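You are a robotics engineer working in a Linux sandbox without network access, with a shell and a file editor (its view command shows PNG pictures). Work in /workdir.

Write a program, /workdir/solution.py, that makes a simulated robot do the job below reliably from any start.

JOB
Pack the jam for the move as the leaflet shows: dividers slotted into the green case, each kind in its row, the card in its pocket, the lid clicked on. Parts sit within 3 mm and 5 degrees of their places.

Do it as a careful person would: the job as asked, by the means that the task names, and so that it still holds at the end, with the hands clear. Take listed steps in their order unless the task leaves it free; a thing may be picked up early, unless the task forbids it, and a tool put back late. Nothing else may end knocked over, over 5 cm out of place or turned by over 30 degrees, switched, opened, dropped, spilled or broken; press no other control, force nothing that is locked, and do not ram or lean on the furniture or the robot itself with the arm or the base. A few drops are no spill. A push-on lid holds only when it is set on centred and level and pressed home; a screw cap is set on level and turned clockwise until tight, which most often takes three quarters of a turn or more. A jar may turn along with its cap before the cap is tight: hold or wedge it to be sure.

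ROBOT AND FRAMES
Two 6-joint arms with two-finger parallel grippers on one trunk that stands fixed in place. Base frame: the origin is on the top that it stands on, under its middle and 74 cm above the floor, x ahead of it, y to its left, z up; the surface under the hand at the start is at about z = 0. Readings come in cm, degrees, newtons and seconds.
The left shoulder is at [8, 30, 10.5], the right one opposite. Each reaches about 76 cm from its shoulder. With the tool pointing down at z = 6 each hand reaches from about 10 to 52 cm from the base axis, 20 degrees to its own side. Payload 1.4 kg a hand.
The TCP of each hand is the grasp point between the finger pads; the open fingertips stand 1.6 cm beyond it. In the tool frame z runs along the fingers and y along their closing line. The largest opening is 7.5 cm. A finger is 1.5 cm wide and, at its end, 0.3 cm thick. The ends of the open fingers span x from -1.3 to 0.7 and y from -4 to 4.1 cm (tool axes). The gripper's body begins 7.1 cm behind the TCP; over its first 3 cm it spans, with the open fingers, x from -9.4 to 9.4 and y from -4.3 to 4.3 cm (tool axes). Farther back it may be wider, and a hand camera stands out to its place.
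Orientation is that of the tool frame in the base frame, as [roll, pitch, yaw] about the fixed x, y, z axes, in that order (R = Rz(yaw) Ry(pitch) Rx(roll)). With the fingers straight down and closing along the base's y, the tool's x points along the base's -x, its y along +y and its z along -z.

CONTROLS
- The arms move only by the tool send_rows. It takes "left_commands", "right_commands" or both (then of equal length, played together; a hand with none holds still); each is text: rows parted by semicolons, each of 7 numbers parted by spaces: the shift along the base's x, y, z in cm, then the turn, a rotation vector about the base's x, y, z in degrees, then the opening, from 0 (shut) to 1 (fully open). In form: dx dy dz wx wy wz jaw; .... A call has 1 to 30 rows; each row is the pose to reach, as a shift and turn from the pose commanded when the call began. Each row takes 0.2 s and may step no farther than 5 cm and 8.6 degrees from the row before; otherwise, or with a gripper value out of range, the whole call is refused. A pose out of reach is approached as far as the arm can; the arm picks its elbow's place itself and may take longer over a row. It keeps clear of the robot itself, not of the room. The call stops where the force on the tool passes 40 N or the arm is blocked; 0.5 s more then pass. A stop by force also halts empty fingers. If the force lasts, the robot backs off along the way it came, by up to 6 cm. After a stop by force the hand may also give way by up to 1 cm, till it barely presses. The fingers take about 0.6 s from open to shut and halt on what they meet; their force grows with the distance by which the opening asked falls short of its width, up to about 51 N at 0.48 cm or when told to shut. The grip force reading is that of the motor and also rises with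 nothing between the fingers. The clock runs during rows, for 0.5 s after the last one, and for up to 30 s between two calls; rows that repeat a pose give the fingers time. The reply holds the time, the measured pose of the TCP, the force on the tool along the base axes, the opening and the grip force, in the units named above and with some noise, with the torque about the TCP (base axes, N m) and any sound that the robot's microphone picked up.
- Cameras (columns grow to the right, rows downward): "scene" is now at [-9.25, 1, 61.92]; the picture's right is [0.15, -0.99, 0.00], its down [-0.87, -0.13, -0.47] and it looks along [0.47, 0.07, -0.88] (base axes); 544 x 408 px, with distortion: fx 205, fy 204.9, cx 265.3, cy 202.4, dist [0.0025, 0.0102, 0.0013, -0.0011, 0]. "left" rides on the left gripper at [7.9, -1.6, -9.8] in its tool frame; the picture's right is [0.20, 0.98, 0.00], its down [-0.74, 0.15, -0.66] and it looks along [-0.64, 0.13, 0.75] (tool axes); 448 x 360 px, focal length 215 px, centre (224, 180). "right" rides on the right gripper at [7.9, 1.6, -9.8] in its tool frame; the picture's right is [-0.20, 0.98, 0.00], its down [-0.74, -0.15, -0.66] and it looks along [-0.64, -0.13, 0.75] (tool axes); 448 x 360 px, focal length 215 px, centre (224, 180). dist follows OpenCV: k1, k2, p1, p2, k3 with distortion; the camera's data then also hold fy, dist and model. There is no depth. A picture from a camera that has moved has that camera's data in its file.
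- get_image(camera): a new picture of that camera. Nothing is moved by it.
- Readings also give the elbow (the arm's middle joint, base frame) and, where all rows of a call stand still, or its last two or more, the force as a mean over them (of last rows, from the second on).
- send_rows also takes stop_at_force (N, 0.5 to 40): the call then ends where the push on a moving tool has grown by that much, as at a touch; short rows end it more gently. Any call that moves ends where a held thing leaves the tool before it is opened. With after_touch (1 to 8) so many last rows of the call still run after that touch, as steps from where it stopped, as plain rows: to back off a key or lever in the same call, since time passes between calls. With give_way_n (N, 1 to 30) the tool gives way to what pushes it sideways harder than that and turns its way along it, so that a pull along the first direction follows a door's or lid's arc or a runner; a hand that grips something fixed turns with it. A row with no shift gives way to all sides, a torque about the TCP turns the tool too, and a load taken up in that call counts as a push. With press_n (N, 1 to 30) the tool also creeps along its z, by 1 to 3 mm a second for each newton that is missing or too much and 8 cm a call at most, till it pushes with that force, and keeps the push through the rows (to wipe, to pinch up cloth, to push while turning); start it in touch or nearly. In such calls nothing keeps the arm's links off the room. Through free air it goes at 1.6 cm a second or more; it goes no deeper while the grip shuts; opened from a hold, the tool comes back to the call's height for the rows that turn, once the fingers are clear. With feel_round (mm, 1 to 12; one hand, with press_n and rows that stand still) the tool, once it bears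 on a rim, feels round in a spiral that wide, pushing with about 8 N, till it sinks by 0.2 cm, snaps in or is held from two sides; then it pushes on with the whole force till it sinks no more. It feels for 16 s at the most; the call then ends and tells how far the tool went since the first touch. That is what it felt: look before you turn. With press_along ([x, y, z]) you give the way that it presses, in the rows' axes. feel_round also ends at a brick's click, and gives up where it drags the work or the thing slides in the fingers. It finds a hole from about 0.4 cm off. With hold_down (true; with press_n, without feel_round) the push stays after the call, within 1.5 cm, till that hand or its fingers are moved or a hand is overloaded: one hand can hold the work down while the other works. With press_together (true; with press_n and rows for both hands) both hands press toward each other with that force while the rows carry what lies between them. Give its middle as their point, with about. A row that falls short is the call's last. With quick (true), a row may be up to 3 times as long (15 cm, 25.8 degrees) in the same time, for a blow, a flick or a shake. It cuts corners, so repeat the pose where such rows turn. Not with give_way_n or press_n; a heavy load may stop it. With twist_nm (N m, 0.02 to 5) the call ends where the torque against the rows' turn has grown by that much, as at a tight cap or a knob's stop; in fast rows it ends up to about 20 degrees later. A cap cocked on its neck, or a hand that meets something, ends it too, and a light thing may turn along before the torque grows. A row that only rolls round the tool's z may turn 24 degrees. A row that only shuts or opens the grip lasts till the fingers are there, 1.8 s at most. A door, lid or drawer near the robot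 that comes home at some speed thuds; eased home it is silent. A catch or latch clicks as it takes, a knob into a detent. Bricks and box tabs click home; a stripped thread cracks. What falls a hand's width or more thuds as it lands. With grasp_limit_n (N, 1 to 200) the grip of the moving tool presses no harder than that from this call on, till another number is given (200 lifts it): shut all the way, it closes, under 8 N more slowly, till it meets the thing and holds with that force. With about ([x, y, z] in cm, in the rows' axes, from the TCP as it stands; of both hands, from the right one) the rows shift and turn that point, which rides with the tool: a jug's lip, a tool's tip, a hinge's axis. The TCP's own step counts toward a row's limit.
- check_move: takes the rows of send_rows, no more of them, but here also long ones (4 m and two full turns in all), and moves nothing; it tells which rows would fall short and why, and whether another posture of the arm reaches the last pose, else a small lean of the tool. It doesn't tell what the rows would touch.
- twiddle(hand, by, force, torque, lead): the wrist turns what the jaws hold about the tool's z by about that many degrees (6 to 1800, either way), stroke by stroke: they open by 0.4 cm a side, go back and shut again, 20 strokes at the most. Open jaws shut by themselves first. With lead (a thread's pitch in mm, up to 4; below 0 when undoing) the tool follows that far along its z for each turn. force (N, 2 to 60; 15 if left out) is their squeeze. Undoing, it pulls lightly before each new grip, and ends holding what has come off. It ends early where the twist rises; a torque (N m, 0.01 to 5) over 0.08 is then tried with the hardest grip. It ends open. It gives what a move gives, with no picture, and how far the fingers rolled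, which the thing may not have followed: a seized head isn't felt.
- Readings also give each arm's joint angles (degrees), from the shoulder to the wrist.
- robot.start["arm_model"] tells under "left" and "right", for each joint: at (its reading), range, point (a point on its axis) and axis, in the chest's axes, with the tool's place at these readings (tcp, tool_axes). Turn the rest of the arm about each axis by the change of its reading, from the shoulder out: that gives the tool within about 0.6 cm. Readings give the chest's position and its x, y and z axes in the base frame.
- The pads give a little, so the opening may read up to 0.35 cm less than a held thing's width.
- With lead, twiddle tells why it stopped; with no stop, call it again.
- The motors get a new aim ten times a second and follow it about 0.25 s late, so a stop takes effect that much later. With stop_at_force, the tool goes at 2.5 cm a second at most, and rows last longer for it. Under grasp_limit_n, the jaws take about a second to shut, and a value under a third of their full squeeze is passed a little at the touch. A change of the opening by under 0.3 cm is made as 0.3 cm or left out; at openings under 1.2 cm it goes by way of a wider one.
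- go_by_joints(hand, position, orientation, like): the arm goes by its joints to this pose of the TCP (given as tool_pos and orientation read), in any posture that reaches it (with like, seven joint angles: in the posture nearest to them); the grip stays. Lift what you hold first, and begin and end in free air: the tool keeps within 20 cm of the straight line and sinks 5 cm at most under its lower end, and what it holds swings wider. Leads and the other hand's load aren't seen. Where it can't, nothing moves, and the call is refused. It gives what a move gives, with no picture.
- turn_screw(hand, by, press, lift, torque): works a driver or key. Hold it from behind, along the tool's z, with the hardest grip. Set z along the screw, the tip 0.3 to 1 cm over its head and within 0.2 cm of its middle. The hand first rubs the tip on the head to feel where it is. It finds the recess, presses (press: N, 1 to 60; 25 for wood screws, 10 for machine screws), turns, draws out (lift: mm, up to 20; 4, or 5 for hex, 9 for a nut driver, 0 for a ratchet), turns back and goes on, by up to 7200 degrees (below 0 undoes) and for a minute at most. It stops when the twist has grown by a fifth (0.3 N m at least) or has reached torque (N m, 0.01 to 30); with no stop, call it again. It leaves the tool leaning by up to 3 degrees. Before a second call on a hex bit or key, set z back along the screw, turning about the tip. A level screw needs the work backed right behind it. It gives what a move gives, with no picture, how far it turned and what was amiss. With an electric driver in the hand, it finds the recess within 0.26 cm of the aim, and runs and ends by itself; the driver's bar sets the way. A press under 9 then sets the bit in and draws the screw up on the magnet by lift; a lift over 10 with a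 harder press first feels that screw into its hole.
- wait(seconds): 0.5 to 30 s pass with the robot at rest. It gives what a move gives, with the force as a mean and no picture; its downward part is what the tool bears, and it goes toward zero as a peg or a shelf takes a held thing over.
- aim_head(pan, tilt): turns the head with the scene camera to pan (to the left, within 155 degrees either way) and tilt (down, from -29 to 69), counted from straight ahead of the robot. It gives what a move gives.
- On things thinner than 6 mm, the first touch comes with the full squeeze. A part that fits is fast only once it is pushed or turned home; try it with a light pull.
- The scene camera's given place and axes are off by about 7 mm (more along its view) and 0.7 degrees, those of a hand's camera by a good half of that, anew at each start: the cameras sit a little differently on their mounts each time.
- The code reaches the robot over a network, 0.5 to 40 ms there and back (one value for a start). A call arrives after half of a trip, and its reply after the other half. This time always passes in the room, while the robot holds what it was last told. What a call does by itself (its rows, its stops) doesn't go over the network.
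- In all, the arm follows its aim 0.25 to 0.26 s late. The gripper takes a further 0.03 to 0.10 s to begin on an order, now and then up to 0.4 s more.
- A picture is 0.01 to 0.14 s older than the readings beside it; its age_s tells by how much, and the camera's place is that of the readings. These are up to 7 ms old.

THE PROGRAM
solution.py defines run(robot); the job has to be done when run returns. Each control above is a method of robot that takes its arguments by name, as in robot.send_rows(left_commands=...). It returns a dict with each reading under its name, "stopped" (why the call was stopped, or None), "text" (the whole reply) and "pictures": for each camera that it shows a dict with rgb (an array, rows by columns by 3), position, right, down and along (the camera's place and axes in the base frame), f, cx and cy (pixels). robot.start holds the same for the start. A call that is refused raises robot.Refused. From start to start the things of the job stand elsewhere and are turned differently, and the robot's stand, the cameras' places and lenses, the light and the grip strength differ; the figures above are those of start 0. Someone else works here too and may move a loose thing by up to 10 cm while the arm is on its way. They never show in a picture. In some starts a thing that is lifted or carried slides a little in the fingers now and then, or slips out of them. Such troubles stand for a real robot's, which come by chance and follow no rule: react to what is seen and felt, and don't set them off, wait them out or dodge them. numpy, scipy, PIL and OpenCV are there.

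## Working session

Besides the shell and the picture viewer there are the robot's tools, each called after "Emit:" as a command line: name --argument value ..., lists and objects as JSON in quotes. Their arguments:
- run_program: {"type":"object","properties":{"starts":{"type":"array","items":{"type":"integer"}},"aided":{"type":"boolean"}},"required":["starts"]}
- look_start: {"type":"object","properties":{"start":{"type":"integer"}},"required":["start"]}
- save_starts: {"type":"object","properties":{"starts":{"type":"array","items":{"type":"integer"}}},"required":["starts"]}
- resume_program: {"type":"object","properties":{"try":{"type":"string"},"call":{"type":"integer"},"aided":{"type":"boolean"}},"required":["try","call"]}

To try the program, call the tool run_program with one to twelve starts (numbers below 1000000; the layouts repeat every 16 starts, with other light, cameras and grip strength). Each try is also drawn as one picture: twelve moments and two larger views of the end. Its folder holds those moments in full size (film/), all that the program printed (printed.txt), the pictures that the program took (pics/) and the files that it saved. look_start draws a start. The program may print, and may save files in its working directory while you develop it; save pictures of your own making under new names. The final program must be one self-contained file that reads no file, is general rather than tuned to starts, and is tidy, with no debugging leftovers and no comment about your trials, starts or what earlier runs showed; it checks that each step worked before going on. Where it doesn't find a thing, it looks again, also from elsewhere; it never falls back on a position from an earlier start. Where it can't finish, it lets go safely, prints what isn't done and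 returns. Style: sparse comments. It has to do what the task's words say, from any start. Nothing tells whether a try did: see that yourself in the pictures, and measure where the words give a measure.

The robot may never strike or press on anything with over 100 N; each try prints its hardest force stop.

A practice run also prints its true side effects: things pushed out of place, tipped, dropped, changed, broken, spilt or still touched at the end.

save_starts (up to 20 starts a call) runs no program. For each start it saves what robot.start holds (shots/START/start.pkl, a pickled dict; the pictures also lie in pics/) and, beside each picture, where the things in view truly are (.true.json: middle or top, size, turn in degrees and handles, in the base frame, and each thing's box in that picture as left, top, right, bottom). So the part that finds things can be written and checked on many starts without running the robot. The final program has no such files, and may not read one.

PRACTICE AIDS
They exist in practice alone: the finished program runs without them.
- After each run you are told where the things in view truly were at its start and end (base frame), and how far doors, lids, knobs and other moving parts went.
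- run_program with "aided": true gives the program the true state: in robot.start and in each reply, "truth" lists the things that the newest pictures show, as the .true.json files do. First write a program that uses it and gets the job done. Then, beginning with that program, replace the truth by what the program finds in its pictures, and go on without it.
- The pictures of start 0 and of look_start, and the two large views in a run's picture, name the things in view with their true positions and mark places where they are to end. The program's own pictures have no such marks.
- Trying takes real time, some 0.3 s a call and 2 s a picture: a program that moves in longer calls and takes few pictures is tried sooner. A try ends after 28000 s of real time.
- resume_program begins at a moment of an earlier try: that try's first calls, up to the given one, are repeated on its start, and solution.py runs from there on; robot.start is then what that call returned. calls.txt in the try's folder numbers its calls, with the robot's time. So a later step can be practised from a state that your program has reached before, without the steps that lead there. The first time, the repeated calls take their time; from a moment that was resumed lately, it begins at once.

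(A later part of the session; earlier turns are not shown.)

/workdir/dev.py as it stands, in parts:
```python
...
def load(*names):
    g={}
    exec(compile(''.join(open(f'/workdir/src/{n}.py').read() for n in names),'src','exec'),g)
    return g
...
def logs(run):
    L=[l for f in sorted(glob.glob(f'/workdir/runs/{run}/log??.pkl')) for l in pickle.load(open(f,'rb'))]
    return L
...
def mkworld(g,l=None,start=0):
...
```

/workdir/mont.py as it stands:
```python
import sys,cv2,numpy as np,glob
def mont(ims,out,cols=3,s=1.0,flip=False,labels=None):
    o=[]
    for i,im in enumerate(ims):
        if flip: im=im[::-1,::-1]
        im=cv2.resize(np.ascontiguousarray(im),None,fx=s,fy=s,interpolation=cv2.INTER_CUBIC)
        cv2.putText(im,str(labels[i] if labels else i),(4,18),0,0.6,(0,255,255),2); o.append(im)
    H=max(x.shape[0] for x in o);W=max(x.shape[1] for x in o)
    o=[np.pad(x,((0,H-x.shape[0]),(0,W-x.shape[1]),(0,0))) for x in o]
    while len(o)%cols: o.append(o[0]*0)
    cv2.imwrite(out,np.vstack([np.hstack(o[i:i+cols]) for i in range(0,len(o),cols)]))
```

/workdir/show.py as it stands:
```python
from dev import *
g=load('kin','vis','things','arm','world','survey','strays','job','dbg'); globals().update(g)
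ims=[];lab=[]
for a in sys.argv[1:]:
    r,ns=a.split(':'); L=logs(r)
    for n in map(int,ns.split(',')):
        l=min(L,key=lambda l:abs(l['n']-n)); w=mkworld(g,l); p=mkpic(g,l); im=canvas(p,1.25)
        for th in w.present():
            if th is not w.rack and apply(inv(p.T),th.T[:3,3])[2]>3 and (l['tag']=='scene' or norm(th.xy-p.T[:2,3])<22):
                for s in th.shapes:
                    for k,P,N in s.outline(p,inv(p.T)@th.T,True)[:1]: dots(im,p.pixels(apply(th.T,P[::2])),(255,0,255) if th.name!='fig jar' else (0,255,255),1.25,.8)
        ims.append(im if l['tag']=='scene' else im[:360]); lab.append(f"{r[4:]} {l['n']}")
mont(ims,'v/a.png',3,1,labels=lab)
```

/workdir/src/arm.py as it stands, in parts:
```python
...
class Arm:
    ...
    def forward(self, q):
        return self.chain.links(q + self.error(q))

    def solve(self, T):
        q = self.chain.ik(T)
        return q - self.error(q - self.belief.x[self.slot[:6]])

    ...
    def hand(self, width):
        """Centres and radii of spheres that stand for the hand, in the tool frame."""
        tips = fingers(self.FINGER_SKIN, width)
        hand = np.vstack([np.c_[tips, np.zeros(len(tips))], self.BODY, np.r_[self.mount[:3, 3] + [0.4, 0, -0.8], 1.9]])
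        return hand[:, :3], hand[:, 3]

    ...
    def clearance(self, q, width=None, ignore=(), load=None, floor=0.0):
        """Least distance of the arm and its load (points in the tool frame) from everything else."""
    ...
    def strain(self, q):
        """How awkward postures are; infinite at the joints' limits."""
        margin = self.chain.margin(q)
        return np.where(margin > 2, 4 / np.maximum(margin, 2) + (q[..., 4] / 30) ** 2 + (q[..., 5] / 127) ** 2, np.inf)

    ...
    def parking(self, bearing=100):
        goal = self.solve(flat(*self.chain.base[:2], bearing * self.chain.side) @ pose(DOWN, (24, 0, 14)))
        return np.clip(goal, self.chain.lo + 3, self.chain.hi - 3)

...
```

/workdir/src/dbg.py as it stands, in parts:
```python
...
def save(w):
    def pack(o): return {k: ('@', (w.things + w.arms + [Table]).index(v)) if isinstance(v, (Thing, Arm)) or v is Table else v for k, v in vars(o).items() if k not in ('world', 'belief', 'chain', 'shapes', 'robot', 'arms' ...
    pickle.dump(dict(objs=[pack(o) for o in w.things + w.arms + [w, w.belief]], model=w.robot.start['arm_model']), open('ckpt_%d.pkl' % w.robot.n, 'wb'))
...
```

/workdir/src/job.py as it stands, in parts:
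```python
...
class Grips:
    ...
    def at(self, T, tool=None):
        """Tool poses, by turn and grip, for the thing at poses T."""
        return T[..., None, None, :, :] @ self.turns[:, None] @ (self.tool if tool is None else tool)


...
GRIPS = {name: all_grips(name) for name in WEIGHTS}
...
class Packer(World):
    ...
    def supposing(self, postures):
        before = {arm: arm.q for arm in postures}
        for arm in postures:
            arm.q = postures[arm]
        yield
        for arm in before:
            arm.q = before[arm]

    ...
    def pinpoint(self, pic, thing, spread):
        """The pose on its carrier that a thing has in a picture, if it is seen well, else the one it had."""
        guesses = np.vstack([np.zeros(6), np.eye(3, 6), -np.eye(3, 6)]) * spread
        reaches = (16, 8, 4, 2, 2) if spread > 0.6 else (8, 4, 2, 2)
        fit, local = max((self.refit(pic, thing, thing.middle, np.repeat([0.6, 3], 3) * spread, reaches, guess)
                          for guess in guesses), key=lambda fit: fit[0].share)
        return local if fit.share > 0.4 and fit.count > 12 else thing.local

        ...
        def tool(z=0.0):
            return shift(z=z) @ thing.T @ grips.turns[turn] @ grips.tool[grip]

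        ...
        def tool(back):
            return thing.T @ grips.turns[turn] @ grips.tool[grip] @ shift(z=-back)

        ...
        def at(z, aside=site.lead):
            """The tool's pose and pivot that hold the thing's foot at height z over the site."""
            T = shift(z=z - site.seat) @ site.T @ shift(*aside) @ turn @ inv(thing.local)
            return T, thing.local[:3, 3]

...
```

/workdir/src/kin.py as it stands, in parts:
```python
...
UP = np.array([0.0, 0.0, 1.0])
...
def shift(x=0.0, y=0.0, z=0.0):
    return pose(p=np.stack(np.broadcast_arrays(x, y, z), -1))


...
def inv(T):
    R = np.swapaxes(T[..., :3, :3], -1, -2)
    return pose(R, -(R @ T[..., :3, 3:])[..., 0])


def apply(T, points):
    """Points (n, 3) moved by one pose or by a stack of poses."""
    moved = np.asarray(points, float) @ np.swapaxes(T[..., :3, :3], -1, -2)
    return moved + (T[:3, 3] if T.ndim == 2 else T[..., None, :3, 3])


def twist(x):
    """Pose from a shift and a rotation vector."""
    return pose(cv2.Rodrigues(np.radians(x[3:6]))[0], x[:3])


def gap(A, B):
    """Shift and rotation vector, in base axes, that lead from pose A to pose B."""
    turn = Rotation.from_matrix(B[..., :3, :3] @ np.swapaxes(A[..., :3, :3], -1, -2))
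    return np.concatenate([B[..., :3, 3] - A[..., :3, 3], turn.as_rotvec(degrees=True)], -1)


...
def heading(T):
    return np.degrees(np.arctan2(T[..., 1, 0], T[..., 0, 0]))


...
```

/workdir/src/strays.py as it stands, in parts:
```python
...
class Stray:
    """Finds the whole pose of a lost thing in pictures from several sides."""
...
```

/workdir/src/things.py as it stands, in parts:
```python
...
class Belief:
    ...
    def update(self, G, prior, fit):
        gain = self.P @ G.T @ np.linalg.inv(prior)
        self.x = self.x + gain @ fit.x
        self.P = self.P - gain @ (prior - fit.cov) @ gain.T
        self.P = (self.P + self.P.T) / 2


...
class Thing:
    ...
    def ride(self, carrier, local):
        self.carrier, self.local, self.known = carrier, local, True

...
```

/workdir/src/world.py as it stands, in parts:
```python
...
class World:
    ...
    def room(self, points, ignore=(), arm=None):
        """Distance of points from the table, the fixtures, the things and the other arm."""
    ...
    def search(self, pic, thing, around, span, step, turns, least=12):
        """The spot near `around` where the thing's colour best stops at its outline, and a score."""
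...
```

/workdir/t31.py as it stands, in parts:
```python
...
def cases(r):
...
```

```bash
cd /workdir && cat > t32.py <<'E'
# why a rescue has no plan: run:n
from dev import *
g=load('kin','vis','things','arm','world','survey','strays','job','dbg'); globals().update(g)
for a in sys.argv[1:]:
    r,n=a.split(':'); L=logs(r); l=min(L,key=lambda l:abs(l['n']-int(n))); w=mkworld(g,l)
    d=pickle.load(open(sorted(glob.glob(f'runs/{r}/ckpt_*.pkl'),key=lambda f:abs(int(f.split('_')[-1][:-4])-int(n)))[0],'rb'))
    all_=w.things+w.arms
    for o,v in zip(all_+[w,w.belief],d['objs']):
        for k,x in v.items(): setattr(o,k,(all_+[Table])[x[1]] if isinstance(x,tuple) and len(x)==2 and isinstance(x[0],str) else x)
    th=next(t for t in w.things if t.carrier is Table)
    print(a,th.name,'bottom',th.bottom,'room',w.room(apply(th.T,th.skin)*[1,1,0]+UP*2,[th]).min(), 'case',w.case.xy,heading(w.case.T),'rack',w.rack.xy,heading(w.rack.T),'it',th.xy,heading(th.T))
    for arm in w.arms:
        for i,G in enumerate(GRIPS[th.name]):
            way=G.sink+np.array([0,0.7,1.4,2.5,4,7]); tool=G.at(th.T)
            q=arm.solve(tool[...,None,:,:]@shift(z=-way)); c=np.maximum(arm.strain(q).max(-1),arm.strain(arm.solve(shift(z=1.8)@tool))); ok=np.isfinite(c)
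            if ok.any():
                with w.supposing({b:b.parking() for b in w.arms if b is not arm}): room=arm.clearance(q[ok],G.opening,[th,w.case]).min(-1)
                z=apply(arm.forward(q[ok][:,0])[0],arm.hand(G.opening)[0])[...,2].min(-1)
                print(' ',arm.name,i,ok.sum(),'room',np.sort(room)[::-1][:5],'lowest',z[np.argsort(-room)][:5])
E
python t32.py 022_start0:93 022_start3:91 022_start5:416; python show.py 022_start0:85,87,89 022_start3:83,85,87 022_start5:408,410,412
```

```text
Traceback (most recent call last):
  File "/workdir/t32.py", line 10, in <module>
    th=next(t for t in w.things if t.carrier is Table)
StopIteration
```

View /workdir/v/a.png

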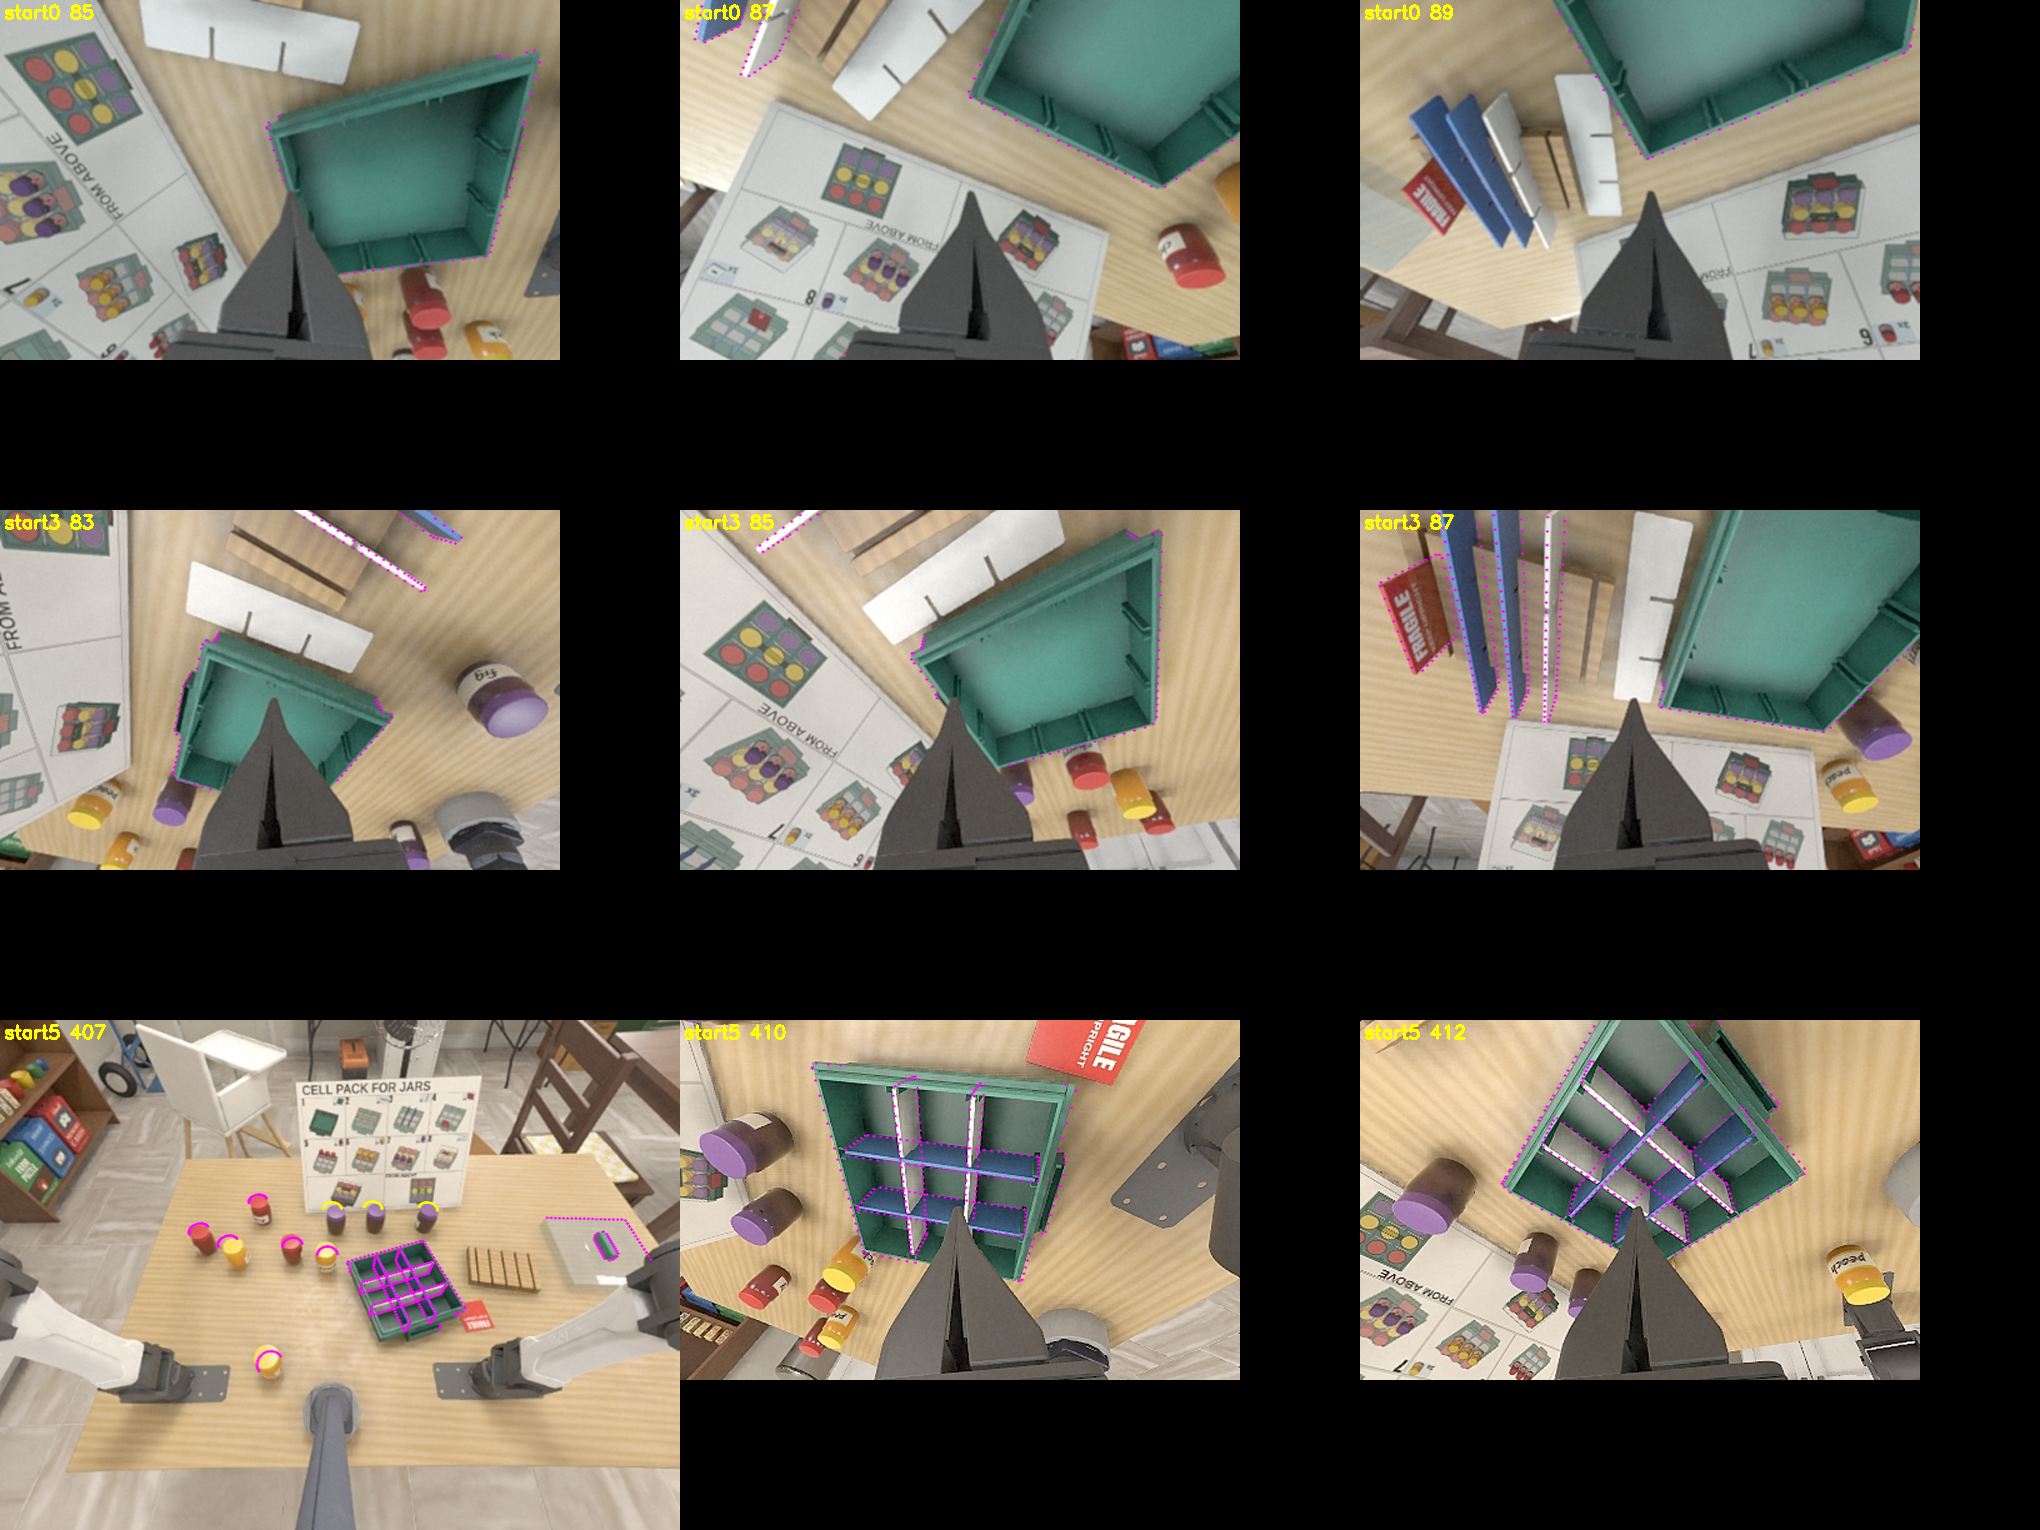

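```bash
cd /workdir && cat > t32.py <<'E'
# why a rescue has no plan: run:n
from t31 import *
import os
def located(r,k):
    for n,w,th,V,S,tr in cases(r):
        if n==k:
            f=f'v/loc_{r}_{n}.npy'
            if not os.path.exists(f):
                score,T=Stray(w,th,th.xy,V+S).search(); th.ride(Table,T)
                PP=np.array([w.pinpoint(p,th,.7) for p in V]+[T]); np.save(f,T@twist(np.median(gap(np.eye(4),inv(T)@PP),0)))
            th.ride(Table,np.load(f)); return w,th
if __name__=='__main__':
  for a in sys.argv[1:]:
    r,n=a.split(':'); w,th=located(r,int(n))
    print(a,th.name,'bottom',th.bottom,'room',w.room(apply(th.T,th.skin)*[1,1,0]+UP*2,[th]).min(), 'case',w.case.xy,heading(w.case.T),'rack',w.rack.xy,heading(w.rack.T),'it',th.xy,heading(th.T))
    for arm in w.arms:
        for i,G in enumerate(GRIPS[th.name]):
            way=G.sink+np.array([0,0.7,1.4,2.5,4,7]); tool=G.at(th.T)
            q=arm.solve(tool[...,None,:,:]@shift(z=-way)); c=np.maximum(arm.strain(q).max(-1),arm.strain(arm.solve(shift(z=1.8)@tool))); ok=np.isfinite(c)
            if ok.any():
                with w.supposing({b:b.parking() for b in w.arms if b is not arm}): room=arm.clearance(q[ok],G.opening,[th,w.case]).min(-1)
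                z=apply(arm.forward(q[ok][:,0])[0],arm.hand(G.opening)[0])[...,2].min(-1)
                print(' ',arm.name,i,ok.sum(),'room',np.sort(room)[::-1][:5],'lowest',z[np.argsort(-room)][:5])
E
python t32.py 022_start0:93 022_start3:91 022_start5:416; cat src/kin.py | head -150
```

```text
022_start0:93 white divider bottom -0.2860030886795404 room 0.025179330675679346 case [27.89 14.75] -90.83892662399103 rack [ 34.05 -10.35] -25.890393262874483 it [37.27 -1.08] 153.89054689837977
  left 1 4 room [-5.98 -6.02 -6.12 -6.35] lowest [-3.78 -3.82 -3.76 -4.  ]
  left 2 7 room [-0.43 -0.43 -0.91 -0.91 -1.05] lowest [-0.13  0.01  0.09 -0.26 -0.04]
  right 2 16 room [-0.29 -0.3  -0.38 -0.42 -0.43] lowest [-0.11  0.03 -0.26 -0.13  0.01]
022_start3:91 white divider bottom -0.5646954078338549 room 0.2653794556626359 case [35.63 -4.48] 87.60770047304715 rack [ 39.18 -27.84] -5.2610857882001225 it [ 38.83 -16.88] 0.2218765561608804
  left 0 9 room [-6.12 -6.2  -6.29 -6.36 -6.37] lowest [-3.91 -3.95 -4.   -4.16 -4.05]
  left 1 28 room [-5.84 -5.88 -5.95 -5.98 -6.03] lowest [-3.52 -3.56 -3.62 -3.66 -3.83]
  left 2 5 room [-0.43 -0.45 -0.72 -1.53 -3.68] lowest [ 0.06 -0.01 -0.24 -0.45 -0.57]
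  right 2 9 room [-0.29 -0.3  -0.4  -0.44 -0.45] lowest [ 0.44  0.31 -0.32  0.18 -0.19]
022_start5:416 card bottom -0.44315853811475026 room 0.40084701140333223 case [ 26.88 -15.53] -70.2556579784302 rack [ 33.59 -39.33] -8.371181597560497 it [ 21.69 -30.85] -78.78629886746155
  left 1 13 room [-6.62 -6.96 -7.   -7.01 -7.22] lowest [-4.1  -4.43 -4.32 -4.48 -4.7 ]
  right 0 8 room [-5.69 -5.76 -5.82 -6.24 -6.32] lowest [-3.49 -3.56 -3.62 -4.04 -4.12]
  right 1 8 room [-5.76 -5.86 -6.1  -6.16 -6.16] lowest [-3.56 -3.66 -3.9  -3.96 -3.96]
  right 2 5 room [-0.35 -0.82 -4.05 -4.92 -5.98] lowest [-0.11 -0.23 -0.37 -0.62 -0.5 ]
"""Packs jam jars into a case: dividers, card, jars by rows, lid. Lengths in cm, angles in degrees."""
import contextlib
import copy
import itertools

import numpy as np
import cv2
from scipy.spatial.transform import Rotation

# ---------------------------------------------------------------- poses

UP = np.array([0.0, 0.0, 1.0])
DOWN = np.diag([-1.0, 1.0, -1.0])


def norm(v):
    return np.linalg.norm(v, axis=-1)


def ramp(x, lo, hi):
    return np.clip((x - lo) / (hi - lo), 0, 1)


def wrap(angle, period=360):
    return (angle + period / 2) % period - period / 2


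def least(cost):
    return np.unravel_index(cost.argmin(), cost.shape)


def spin(axis, angle):
    """Rotation matrices about a coordinate axis."""
    a = np.radians(angle)
    R = np.zeros(np.shape(a) + (3, 3))
    i, j = (axis + 1) % 3, (axis + 2) % 3
    R[..., axis, axis] = 1
    R[..., i, i] = R[..., j, j] = np.cos(a)
    R[..., j, i] = np.sin(a)
    R[..., i, j] = -np.sin(a)
    return R


def pose(R=np.eye(3), p=(0, 0, 0)):
    T = np.zeros(np.broadcast_shapes(np.shape(R)[:-2], np.shape(p)[:-1]) + (4, 4))
    T[..., :3, :3], T[..., :3, 3], T[..., 3, 3] = R, p, 1
    return T


def shift(x=0.0, y=0.0, z=0.0):
    return pose(p=np.stack(np.broadcast_arrays(x, y, z), -1))


def flat(x, y, yaw=0.0, z=0.0):
    return shift(x, y, z) @ pose(spin(2, yaw))


def inv(T):
    R = np.swapaxes(T[..., :3, :3], -1, -2)
    return pose(R, -(R @ T[..., :3, 3:])[..., 0])


def apply(T, points):
    """Points (n, 3) moved by one pose or by a stack of poses."""
    moved = np.asarray(points, float) @ np.swapaxes(T[..., :3, :3], -1, -2)
    return moved + (T[:3, 3] if T.ndim == 2 else T[..., None, :3, 3])


def twist(x):
    """Pose from a shift and a rotation vector."""
    return pose(cv2.Rodrigues(np.radians(x[3:6]))[0], x[:3])


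def gap(A, B):
    """Shift and rotation vector, in base axes, that lead from pose A to pose B."""
    turn = Rotation.from_matrix(B[..., :3, :3] @ np.swapaxes(A[..., :3, :3], -1, -2))
    return np.concatenate([B[..., :3, 3] - A[..., :3, 3], turn.as_rotvec(degrees=True)], -1)


def moved(T, x):
    """Pose T shifted and turned about its own origin, in base axes."""
    return pose(twist(x)[:3, :3] @ T[..., :3, :3], T[..., :3, 3] + x[:3])


def heading(T):
    return np.degrees(np.arctan2(T[..., 1, 0], T[..., 0, 0]))


def tilt(T):
    return np.degrees(np.arccos(np.clip(T[..., 2, 2], -1, 1)))


# ---------------------------------------------------------------- arm geometry

class Chain:
    """Closed-form kinematics of one arm; both arms use the right arm's signs."""
    SHOULDER, UPPER, FOREARM, WRIST = (2.0, 0, 10.5), 26.4, (24.5, 0, 6.0), 7.4
    TOOL = np.array([4.4, 0, 16.63])
    FLANGE = spin(1, 90)
    JOINTS = [0, 1, 3, 4, 5, 6]

    def __init__(self, model):
        self.base = np.r_[model['point'][0][:2], 0]
        self.side = np.sign(self.base[1])
        signs = np.array([-self.side, 1, 1, 1, -self.side, -self.side])
        limits = (np.array(model['range'])[self.JOINTS].T - [0, 0, 0, 0, 90, 0]) * signs
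        self.lo, self.hi = np.sort(limits, axis=0)

    def links(self, q):
        """Tool poses, and the places of shoulder, elbow and both wrist joints."""
        R = spin(2, q[..., 0])
        pitch = np.cumsum(q[..., 1:4] - [0, 90, 0], -1)
        points = [self.base + R @ self.SHOULDER]
        for i, link in enumerate([(0, 0, self.UPPER), self.FOREARM, (self.WRIST, 0, 0)]):
            points.append(points[-1] + R @ spin(1, pitch[..., i]) @ link)
        R = R @ spin(1, pitch[..., 2]) @ spin(2, -q[..., 4]) @ spin(0, q[..., 5]) @ self.FLANGE
        return pose(R, points[-1] + R @ self.TOOL), np.stack(points, -2)

    def fk(self, q):
        return self.links(q)[0]

    def ik(self, T):
        """Joint angles, whatever their limits; a pose that is too far gives a straight elbow."""
        wrist = T[..., :3, 3] - T[..., :3, :3] @ self.TOOL - self.base
        yaw = np.arctan2(wrist[..., 1], wrist[..., 0])
        M = spin(2, -np.degrees(yaw)) @ T[..., :3, :3] @ self.FLANGE.T
        pitch = np.arctan2(-M[..., 2, 0], M[..., 0, 0])
        r = norm(wrist[..., :2]) - self.WRIST * np.cos(pitch) - self.SHOULDER[0]
        z = wrist[..., 2] + self.WRIST * np.sin(pitch) - self.SHOULDER[2]
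        a, b = self.UPPER, norm(self.FOREARM)
        bend = np.arccos(np.clip((r * r + z * z - a * a - b * b) / (2 * a * b), -1, 1))
        upper = np.arctan2(r, z) - np.arctan2(b * np.sin(bend), a + b * np.cos(bend))
        elbow = bend + np.arctan2(self.FOREARM[2], self.FOREARM[0])
        return np.degrees(np.stack([yaw, upper, elbow, pitch - upper - elbow + np.pi / 2,
                                    -np.arcsin(np.clip(M[..., 1, 0], -1, 1)),
                                    np.arctan2(-M[..., 1, 2], M[..., 1, 1])], -1))

    def margin(self, q):
        """Degrees left to the nearest joint limit or to a nearly straight elbow."""
        return np.minimum(np.minimum(q - self.lo, self.hi - q).min(-1), q[..., 2] - 30)
```

```bash
cd /workdir && awk '/HANDOVER 221/,/TROUBLE 325/' runs/022_start11/debug.txt | grep -v "see case" | cut -c1-190 | head -60; python show.py 022_start11:229,233,245,250,257,262
```

```text
HANDOVER 221 1 [ 60. -14. 138. -49.  -2.   5.] t=341
  226 pin white divider 1.00 [-0.2  -0.28  0.97 -1.16 -0.9   0.32] | true [-0.06 -0.51 -0.14] tilt 98/99
  settle 0.09 lift 0.29 [0. 0. 0.]
  228 pin white divider 0.50 [ 0.11  0.6  -0.01 -0.14  0.5  -0.29] | true [-0.92 -0.01 -0.31] tilt 98/99
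  settle 0.10 lift 0.08 [0. 0. 0.]
  230 pin white divider 0.30 [-0.15 -0.04  0.05  0.01  0.24 -0.14] | true [-1.04 -0.46  0.1 ] tilt 98/99
  settle 0.16 lift 0.31 [0. 0. 0.]
  232 pin white divider 0.15 [ 0.1   0.01 -0.02  0.06 -0.03  0.16] | true [-1.11 -0.46 -0.03] tilt 98/99
  settle 0.12 lift 0.31 [0. 0. 0.]
 GRASP 234 0.2
 CKPT 238
HANDOVER 238 0 [-67. -50. 127.  29.   9.  63.] t=377
  244 pin white divider 1.00 [-0.02  0.11 -0.07  4.76  0.22 -0.05] | true [ 0.26  0.42 -0.16] tilt 98/98
  settle 0.20 lift 0.36 [0. 0. 0.]
  246 pin white divider 0.50 [-0.01  0.43  0.53  1.41 -0.06  0.24] | true [ 0.31  0.33 -0.11] tilt 98/103
  settle 0.13 lift 0.11 [0. 0. 0.]
  248 pin white divider 0.30 [-0.01 -0.01 -0.3   0.15  0.03 -0.01] | true [ 0.16  0.93 -0.31] tilt 98/104
  settle 0.12 lift 0.22 [0. 0. 0.]
  250 pin white divider 0.15 [-0.02  0.02 -0.13  0.07  0.06  0.11] | true [ 0.15  0.64 -0.36] tilt 98/104
  settle 0.17 lift 0.22 [0. 0. 0.]
 GRASP 252 0.26
  257 refit white divider [ 0.    0.04 -0.05  0.04 -0.02 -0.03] 0.34/22 z 25.56 | true [-14.16  -7.91  25.1 ] err [-0.93  0.38  0.04] yaw -3.0 tilt 102.0/103.4
SLID 257 white divider [ 2.99  0.    0.81  0.03  0.76 -0.03]
 CKPT 257
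 PUT 257 width 0.2
  260 refit white divider [-0.    0.   -0.01  0.01  0.06  0.07] 0.89/58 z 8.20 | true [-2.29 -3.22 10.2 ] err [-2.64  0.11 -0.2 ] yaw -0.9 tilt 1.0/1.6
  settle 0.09 lift -1.47 [0. 0. 0.]
  263 refit white divider [-0.    0.   -0.01  0.01  0.06  0.06] 0.89/58 z 5.61 | true [-2.58 -2.81  7.6 ] err [-2.56  0.17 -0.21] yaw -1.0 tilt 2.0/0.1
  settle 0.09 lift 0.10 [ 0.12 -0.13  0.  ]
  268 refit white divider [-0.    0.   -0.01  0.01  0.07  0.07] 0.89/58 z 5.80 | true [-2.58 -2.81  7.8 ] err [-2.64  0.14 -0.2 ] yaw 0.0 tilt 2.0/0.1
  settle 0.05 lift 0.28 [0.15 0.02 0.08]
  274 refit white divider [-0.    0.   -0.01  0.01  0.06  0.06] 0.89/58 z 6.11 | true [-2.68 -2.81  8.2 ] err [-2.64  0.13 -0.11] yaw -0.9 tilt 1.0/0.5
  settle 0.05 lift 0.36 [0.15 0.02 0.08]
  276 refit white divider [-0.    0.   -0.01  0.01  0.06  0.06] 0.89/58 z 5.81 | true [-2.58 -2.91  7.8 ] err [-2.6   0.08 -0.21] yaw -0.0 tilt 1.0/0.1
  settle 0.04 lift 0.36 [0.15 0.02 0.08]
  279 refit white divider [-0.    0.   -0.01  0.    0.05  0.06] 0.89/58 z 6.11 | true [-2.69 -3.21  8.2 ] err [-2.64  0.07 -0.11] yaw -0.9 tilt 1.0/0.7
  settle 0.05 lift 0.11 [ 0.2  -0.05  0.07]
  283 refit white divider [-0.    0.   -0.01  0.01  0.05  0.06] 0.89/58 z 5.79 | true [-2.58 -2.91  7.8 ] err [-2.62  0.16 -0.19] yaw -0.8 tilt 1.0/0.1
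  settle 0.11 lift 0.91 [ 0.07 -0.01  0.06]
  290 refit white divider [-0.    0.   -0.02 -0.    0.03  0.05] 0.89/58 z 5.98 | true [-2.38 -2.92  8.  ] err [-2.66  0.08 -0.18] yaw -0.3 tilt 1.0/0.4
  settle 0.02 lift 0.33 [ 0.06 -0.05 -0.1 ]
  293 refit white divider [-0.    0.   -0.02 -0.    0.03  0.05] 0.89/58 z 5.81 | true [-2.38 -2.82  7.9 ] err [-2.6   0.11 -0.11] yaw -0.9 tilt 1.0/0.0
  settle 0.12 lift 0.56 [ 0.13 -0.03 -0.03]
  300 refit white divider [-0.    0.01 -0.02  0.    0.02  0.03] 0.88/57 z 5.80 | true [-2.78 -2.8   7.8 ] err [-2.66  0.14 -0.2 ] yaw -0.1 tilt 1.0/0.1
  settle 0.04 lift 0.50 [ 0.13 -0.03 -0.03]
  301 refit white divider [-0.    0.01 -0.02  0.    0.02  0.03] 0.89/58 z 5.79 | true [-2.78 -2.8   7.8 ] err [-2.67  0.12 -0.19] yaw -0.0 tilt 1.0/0.1
  settle 0.06 lift 0.50 [ 0.13 -0.03 -0.03]
  304 refit white divider [-0.    0.01 -0.02 -0.01  0.01  0.03] 0.88/57 z 5.93 | true [-2.57 -2.51  8.  ] err [-2.66  0.07 -0.13] yaw -0.2 tilt 0.0/0.3
  settle 0.04 lift 0.49 [ 0.13 -0.03 -0.03]
  306 refit white divider [-0.    0.01 -0.02 -0.01  0.01  0.02] 0.88/57 z 5.75 | true [-2.57 -2.61  7.8 ] err [-2.6   0.12 -0.15] yaw 0.0 tilt 1.0/0.1
  settle 0.05 lift 0.49 [ 0.13 -0.03 -0.03]
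  309 refit white divider [-0.    0.01 -0.03 -0.01  0.01  0.03] 0.89/58 z 6.06 | true [-2.38 -2.82  8.1 ] err [-2.71  0.06 -0.16] yaw -0.1 tilt 0.0/0.4
  settle 0.18 lift 0.57 [ 0.05 -0.08 -0.02]
  314 refit white divider [-0.    0.01 -0.03 -0.02 -0.    0.02] 0.89/58 z 5.74 | true [-2.18 -2.93  7.8 ] err [-2.65  0.14 -0.14] yaw -0.1 tilt 1.0/0.3
  settle 0.04 lift 0.26 [ 0.17 -0.01 -0.01]
  319 refit white divider [ 0.    0.01 -0.03 -0.01 -0.03 -0.01] 0.89/58 z 5.75 | true [-3.08 -2.79  7.8 ] err [-2.74  0.08 -0.15] yaw -0.0 tilt 0.0/0.3
  settle 0.06 lift 0.76 [ 0.17 -0.01 -0.01]
  321 refit white divider [ 0.    0.01 -0.03 -0.02 -0.03 -0.  ] 0.88/57 z 5.73 | true [-2.98 -2.8   7.8 ] err [-2.66  0.13 -0.13] yaw -0.3 tilt 0.0/0.1
  settle 0.05 lift 0.53 [ 0.05 -0.11 -0.02]
TROUBLE 325 the white divider does not go in
```

View /workdir/v/a.png

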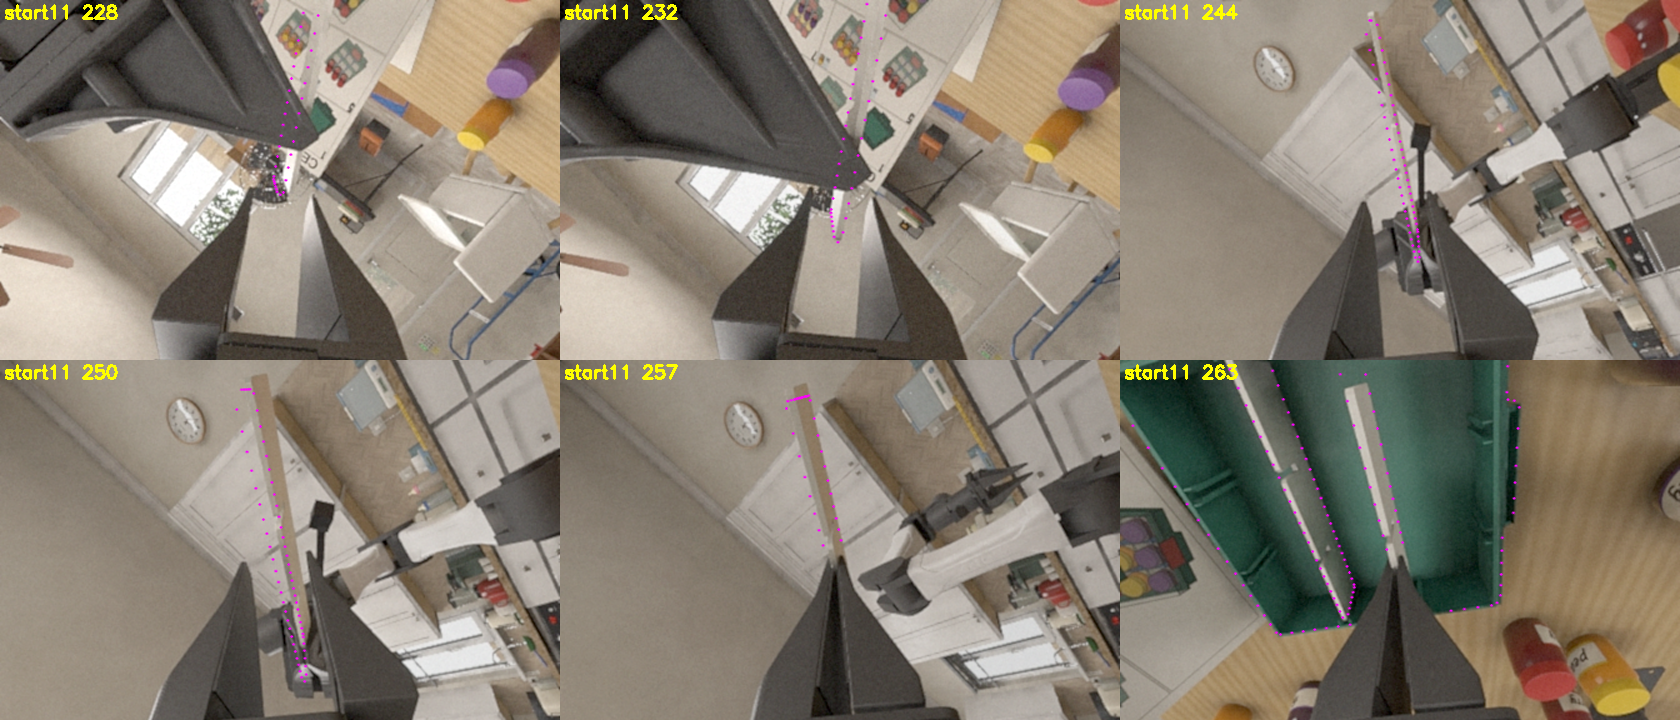

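```bash
cd /workdir && cp -r src old/src_022 && sed -n 262,283p src/job.py && cat src/vis.py | sed -n 195,295p
```

```text
            self.belief.loosen(thing.slot, (1, 1, 3))
            share = self.sight(clear, thing, 2.4)
        if not share or share < 0.75 and thing not in self.jars and self.shifted(clear, thing, share):
            raise Lost(thing)
        pic.T = clear.T
        return pic

    def check_load(self, arm, pic, first=False):
        """Makes sure of the thing in the hand, and notices where it has slid in the fingers."""
        thing, point = arm.held, apply(inv(arm.held.local), PAD)
        near, local = self.refit(pic, thing, point, (0.15, 0.03, 0.1, 0.15, 0.4, 0.15))
        if near.share < (0.85 if thing in self.plates[:4] and first else 0.65):
            guesses = list(itertools.product((-0.6, 0, 0.6), (0, -0.6), range(-21, 22, 7)))
            guesses += [(x, z, 0) for x in np.arange(-3, 3.1, 0.6) for z in (-0.4, 0.4) if thing in self.plates]
            fits = [self.refit(pic, thing, point, (0.3, 0.03, 0.3, 0.15, 2.5, 0.15), guess=np.array([x, 0, z, 0, a, 0]))
                    for x, z, a in guesses]
            wide, slid = max(fits, key=lambda fit: fit[0].share - 0.002 * tilt(inv(thing.local) @ fit[1]))
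            if wide.share > max(0.7, near.share + 0.13):
                thing.local = slid
                return
        if near.share > 0.6 and norm(near.x[:3]) > 0.15 or near.share > 0.3 and first:
            thing.local = local
    return uv, along[:, ::-1] * [1, -1] / length[:, None], usable


class Boxes:
    """A shape of one colour, made of boxes (x0, x1, y0, y1, z0, z1)."""

    def __init__(self, boxes, key, spacing=0.5, usable=None, crease=None, close=None, clear=False, rounding=0.0):
        boxes = np.array(boxes, float) + np.tile([rounding, -rounding], 3)
        self.lo, self.hi, self.key, self.crease = boxes[:, 0::2], boxes[:, 1::2], key, crease
        self.close, self.clear, self.rounding = close or key, clear, rounding
        points, ways = [], []
        for lo, hi in zip(self.lo, self.hi):
            for way in np.eye(3):
                n = int((hi - lo) @ way / spacing) or int(close is not None)
                for u, v in ((0, 0), (0, 1), (1, 0), (1, 1)):
                    corner = u * np.roll(way, 1) + v * np.roll(way, 2)
                    points.append(lo + (hi - lo) * (corner + np.outer(np.arange(n) + 0.5, way) / max(n, 1)))
                    ways.append(np.tile(way, (n, 1)))
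        points, ways = np.vstack(points), np.vstack(ways)
        keep = usable(points) if usable else slice(None)
        self.points, self.ways = points[keep], ways[keep]

    def hits(self, T, rays):
        """Depth and face axis that camera rays meet; T is the shape's pose in the camera."""
        origin, d = inv(T)[:3, 3], rays @ T[:3, :3]
        d = np.where(np.abs(d) < 1e-9, 1e-9, d)[:, None]
        a, b = (self.lo - origin) / d, (self.hi - origin) / d
        near = np.minimum(a, b)
        t = near.max(2)
        t = np.where((t < np.maximum(a, b).min(2)) & (t > 0), t, np.inf)
        i, k = np.arange(len(rays)), t.argmin(1)
        return t[i, k], near[i, k].argmax(1)

    def depth(self, T, rays):
        return self.hits(T, rays)[0]

    def outline(self, pic, T, close):
        """Visible edges as (key, points, picture normals that point out of the key)."""
        uv, n, ok = picture_normals(pic, T, self.points, self.ways)
        z = apply(T, self.points)[:, 2]
        ok[ok] = self.depth(T, pic.rays(uv[ok])) > z[ok] - 0.03
        points, uv, n, z = self.points[ok], uv[ok], n[ok], z[ok]
        depth, face = map(np.array, zip(*[self.hits(T, pic.rays(uv + s * n)) for s in (-1.6, -0.1, 0.1, 1.6)]))
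        hit = np.isfinite(depth)
        groups = [(self.close if close else self.key, hit[1] & ~hit[2] & ~hit[3], hit[2] & ~hit[1] & ~hit[0])]
        if self.crease and tilt(pic.T @ T) < 40:
            top = (face == 2) & (np.abs(depth - z) < 0.8)
            wall = hit & (face != 2) & self.crease(points)
            groups.append((bright, top[:2].all(0) & wall[2:].all(0), top[2:].all(0) & wall[:2].all(0)))
        groups = [(key, a | b, np.where(a[:, None], n, -n)) for key, a, b in groups]
        out = np.c_[groups[0][2], -(groups[0][2] * pic.rays(uv)[:, :2]).sum(1)]
        points = points + self.rounding * (out / norm(out)[:, None]) @ T[:3, :3]
        return [(key, points[used], normals[used]) for key, used, normals in groups]


class Round:
    """A jar: cylinders (radius, z0, z1) on one axis, the last of them the cap."""

    def __init__(self, cylinders, key):
        self.radius, self.z0, self.z1 = np.array(cylinders, float).T
        self.key, self.clear = key, False

    def depths(self, T, rays):
        origin, d = inv(T)[:3, 3], rays @ T[:3, :3]
        a, b = (d[:, :2] ** 2).sum(1)[:, None] + 1e-12, (d[:, :2] @ origin[:2])[:, None]
        room = b * b - a * (origin[:2] @ origin[:2] - self.radius ** 2)
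        root = np.sqrt(np.maximum(room, 0))
        ends = [(z - origin[2]) / (d[:, 2:] + 1e-12) for z in (self.z0, self.z1)]
        near = np.maximum((-b - root) / a, np.minimum(*ends))
        far = np.minimum((-b + root) / a, np.maximum(*ends))
        return np.where((room > 0) & (near < far) & (near > 0), near, np.inf)

    def depth(self, T, rays):
        return self.depths(T, rays).min(1)

    def outline(self, pic, T, close):
        eye, ring = inv(T)[:3, 3], spin(2, np.arange(0, 360, 5))[:, :, 0]
        top, neck, radius = self.z1[-1], self.z0[-1], self.radius[-1]
        wall, face = ring @ eye > radius, eye[2] > top
        spread = np.degrees(np.arccos(min(radius / (norm(eye[:2]) + 1e-6), 1)))
        flanks = spin(2, np.degrees(np.arctan2(eye[1], eye[0])) + np.array([spread, -spread]))[:, :, 0]

        def edge(key, out, r, z, inward, width=0.0):
            """Edge points whose key lies toward `inward`, in a band at least `width` pixels wide."""
            points = out * r + np.multiply.outer(z, UP)
            ways = np.tile(UP, (len(out), 1)) if np.ndim(z) else np.cross(UP, out)
            uv, n, ok = picture_normals(pic, T, points, ways)
            band = (n * (uv - pic.project(apply(T, points + inward)))).sum(1)
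            ok &= np.abs(band) > width
            return hue if close else key, points[ok], (n * np.sign(band)[:, None])[ok]

        def flank(key, r, heights):
            out = np.repeat(flanks, len(heights), 0)
            return edge(key, out, r, np.tile(heights, 2), -out, 0 if spread > 30 else np.inf)

        rim = ring[wall != face]
        groups = [edge(self.key, rim, radius - 0.02, top - 0.05, -rim if face else -UP),
                  flank(self.key, radius, np.linspace(neck + 0.2, top - 0.3, 4)),
                  flank(jam, self.radius[0] - 0.02, np.linspace(1.5, neck - 0.9, 7)),
                  edge(hue, ring[wall & (eye[2] > neck - 2)], radius, neck, 1.1 * UP, 4.5)]
        return groups + [edge(hue, ring[wall & face], radius - 0.02, top - 0.05, -1.1 * UP, 4.5)] * close
```

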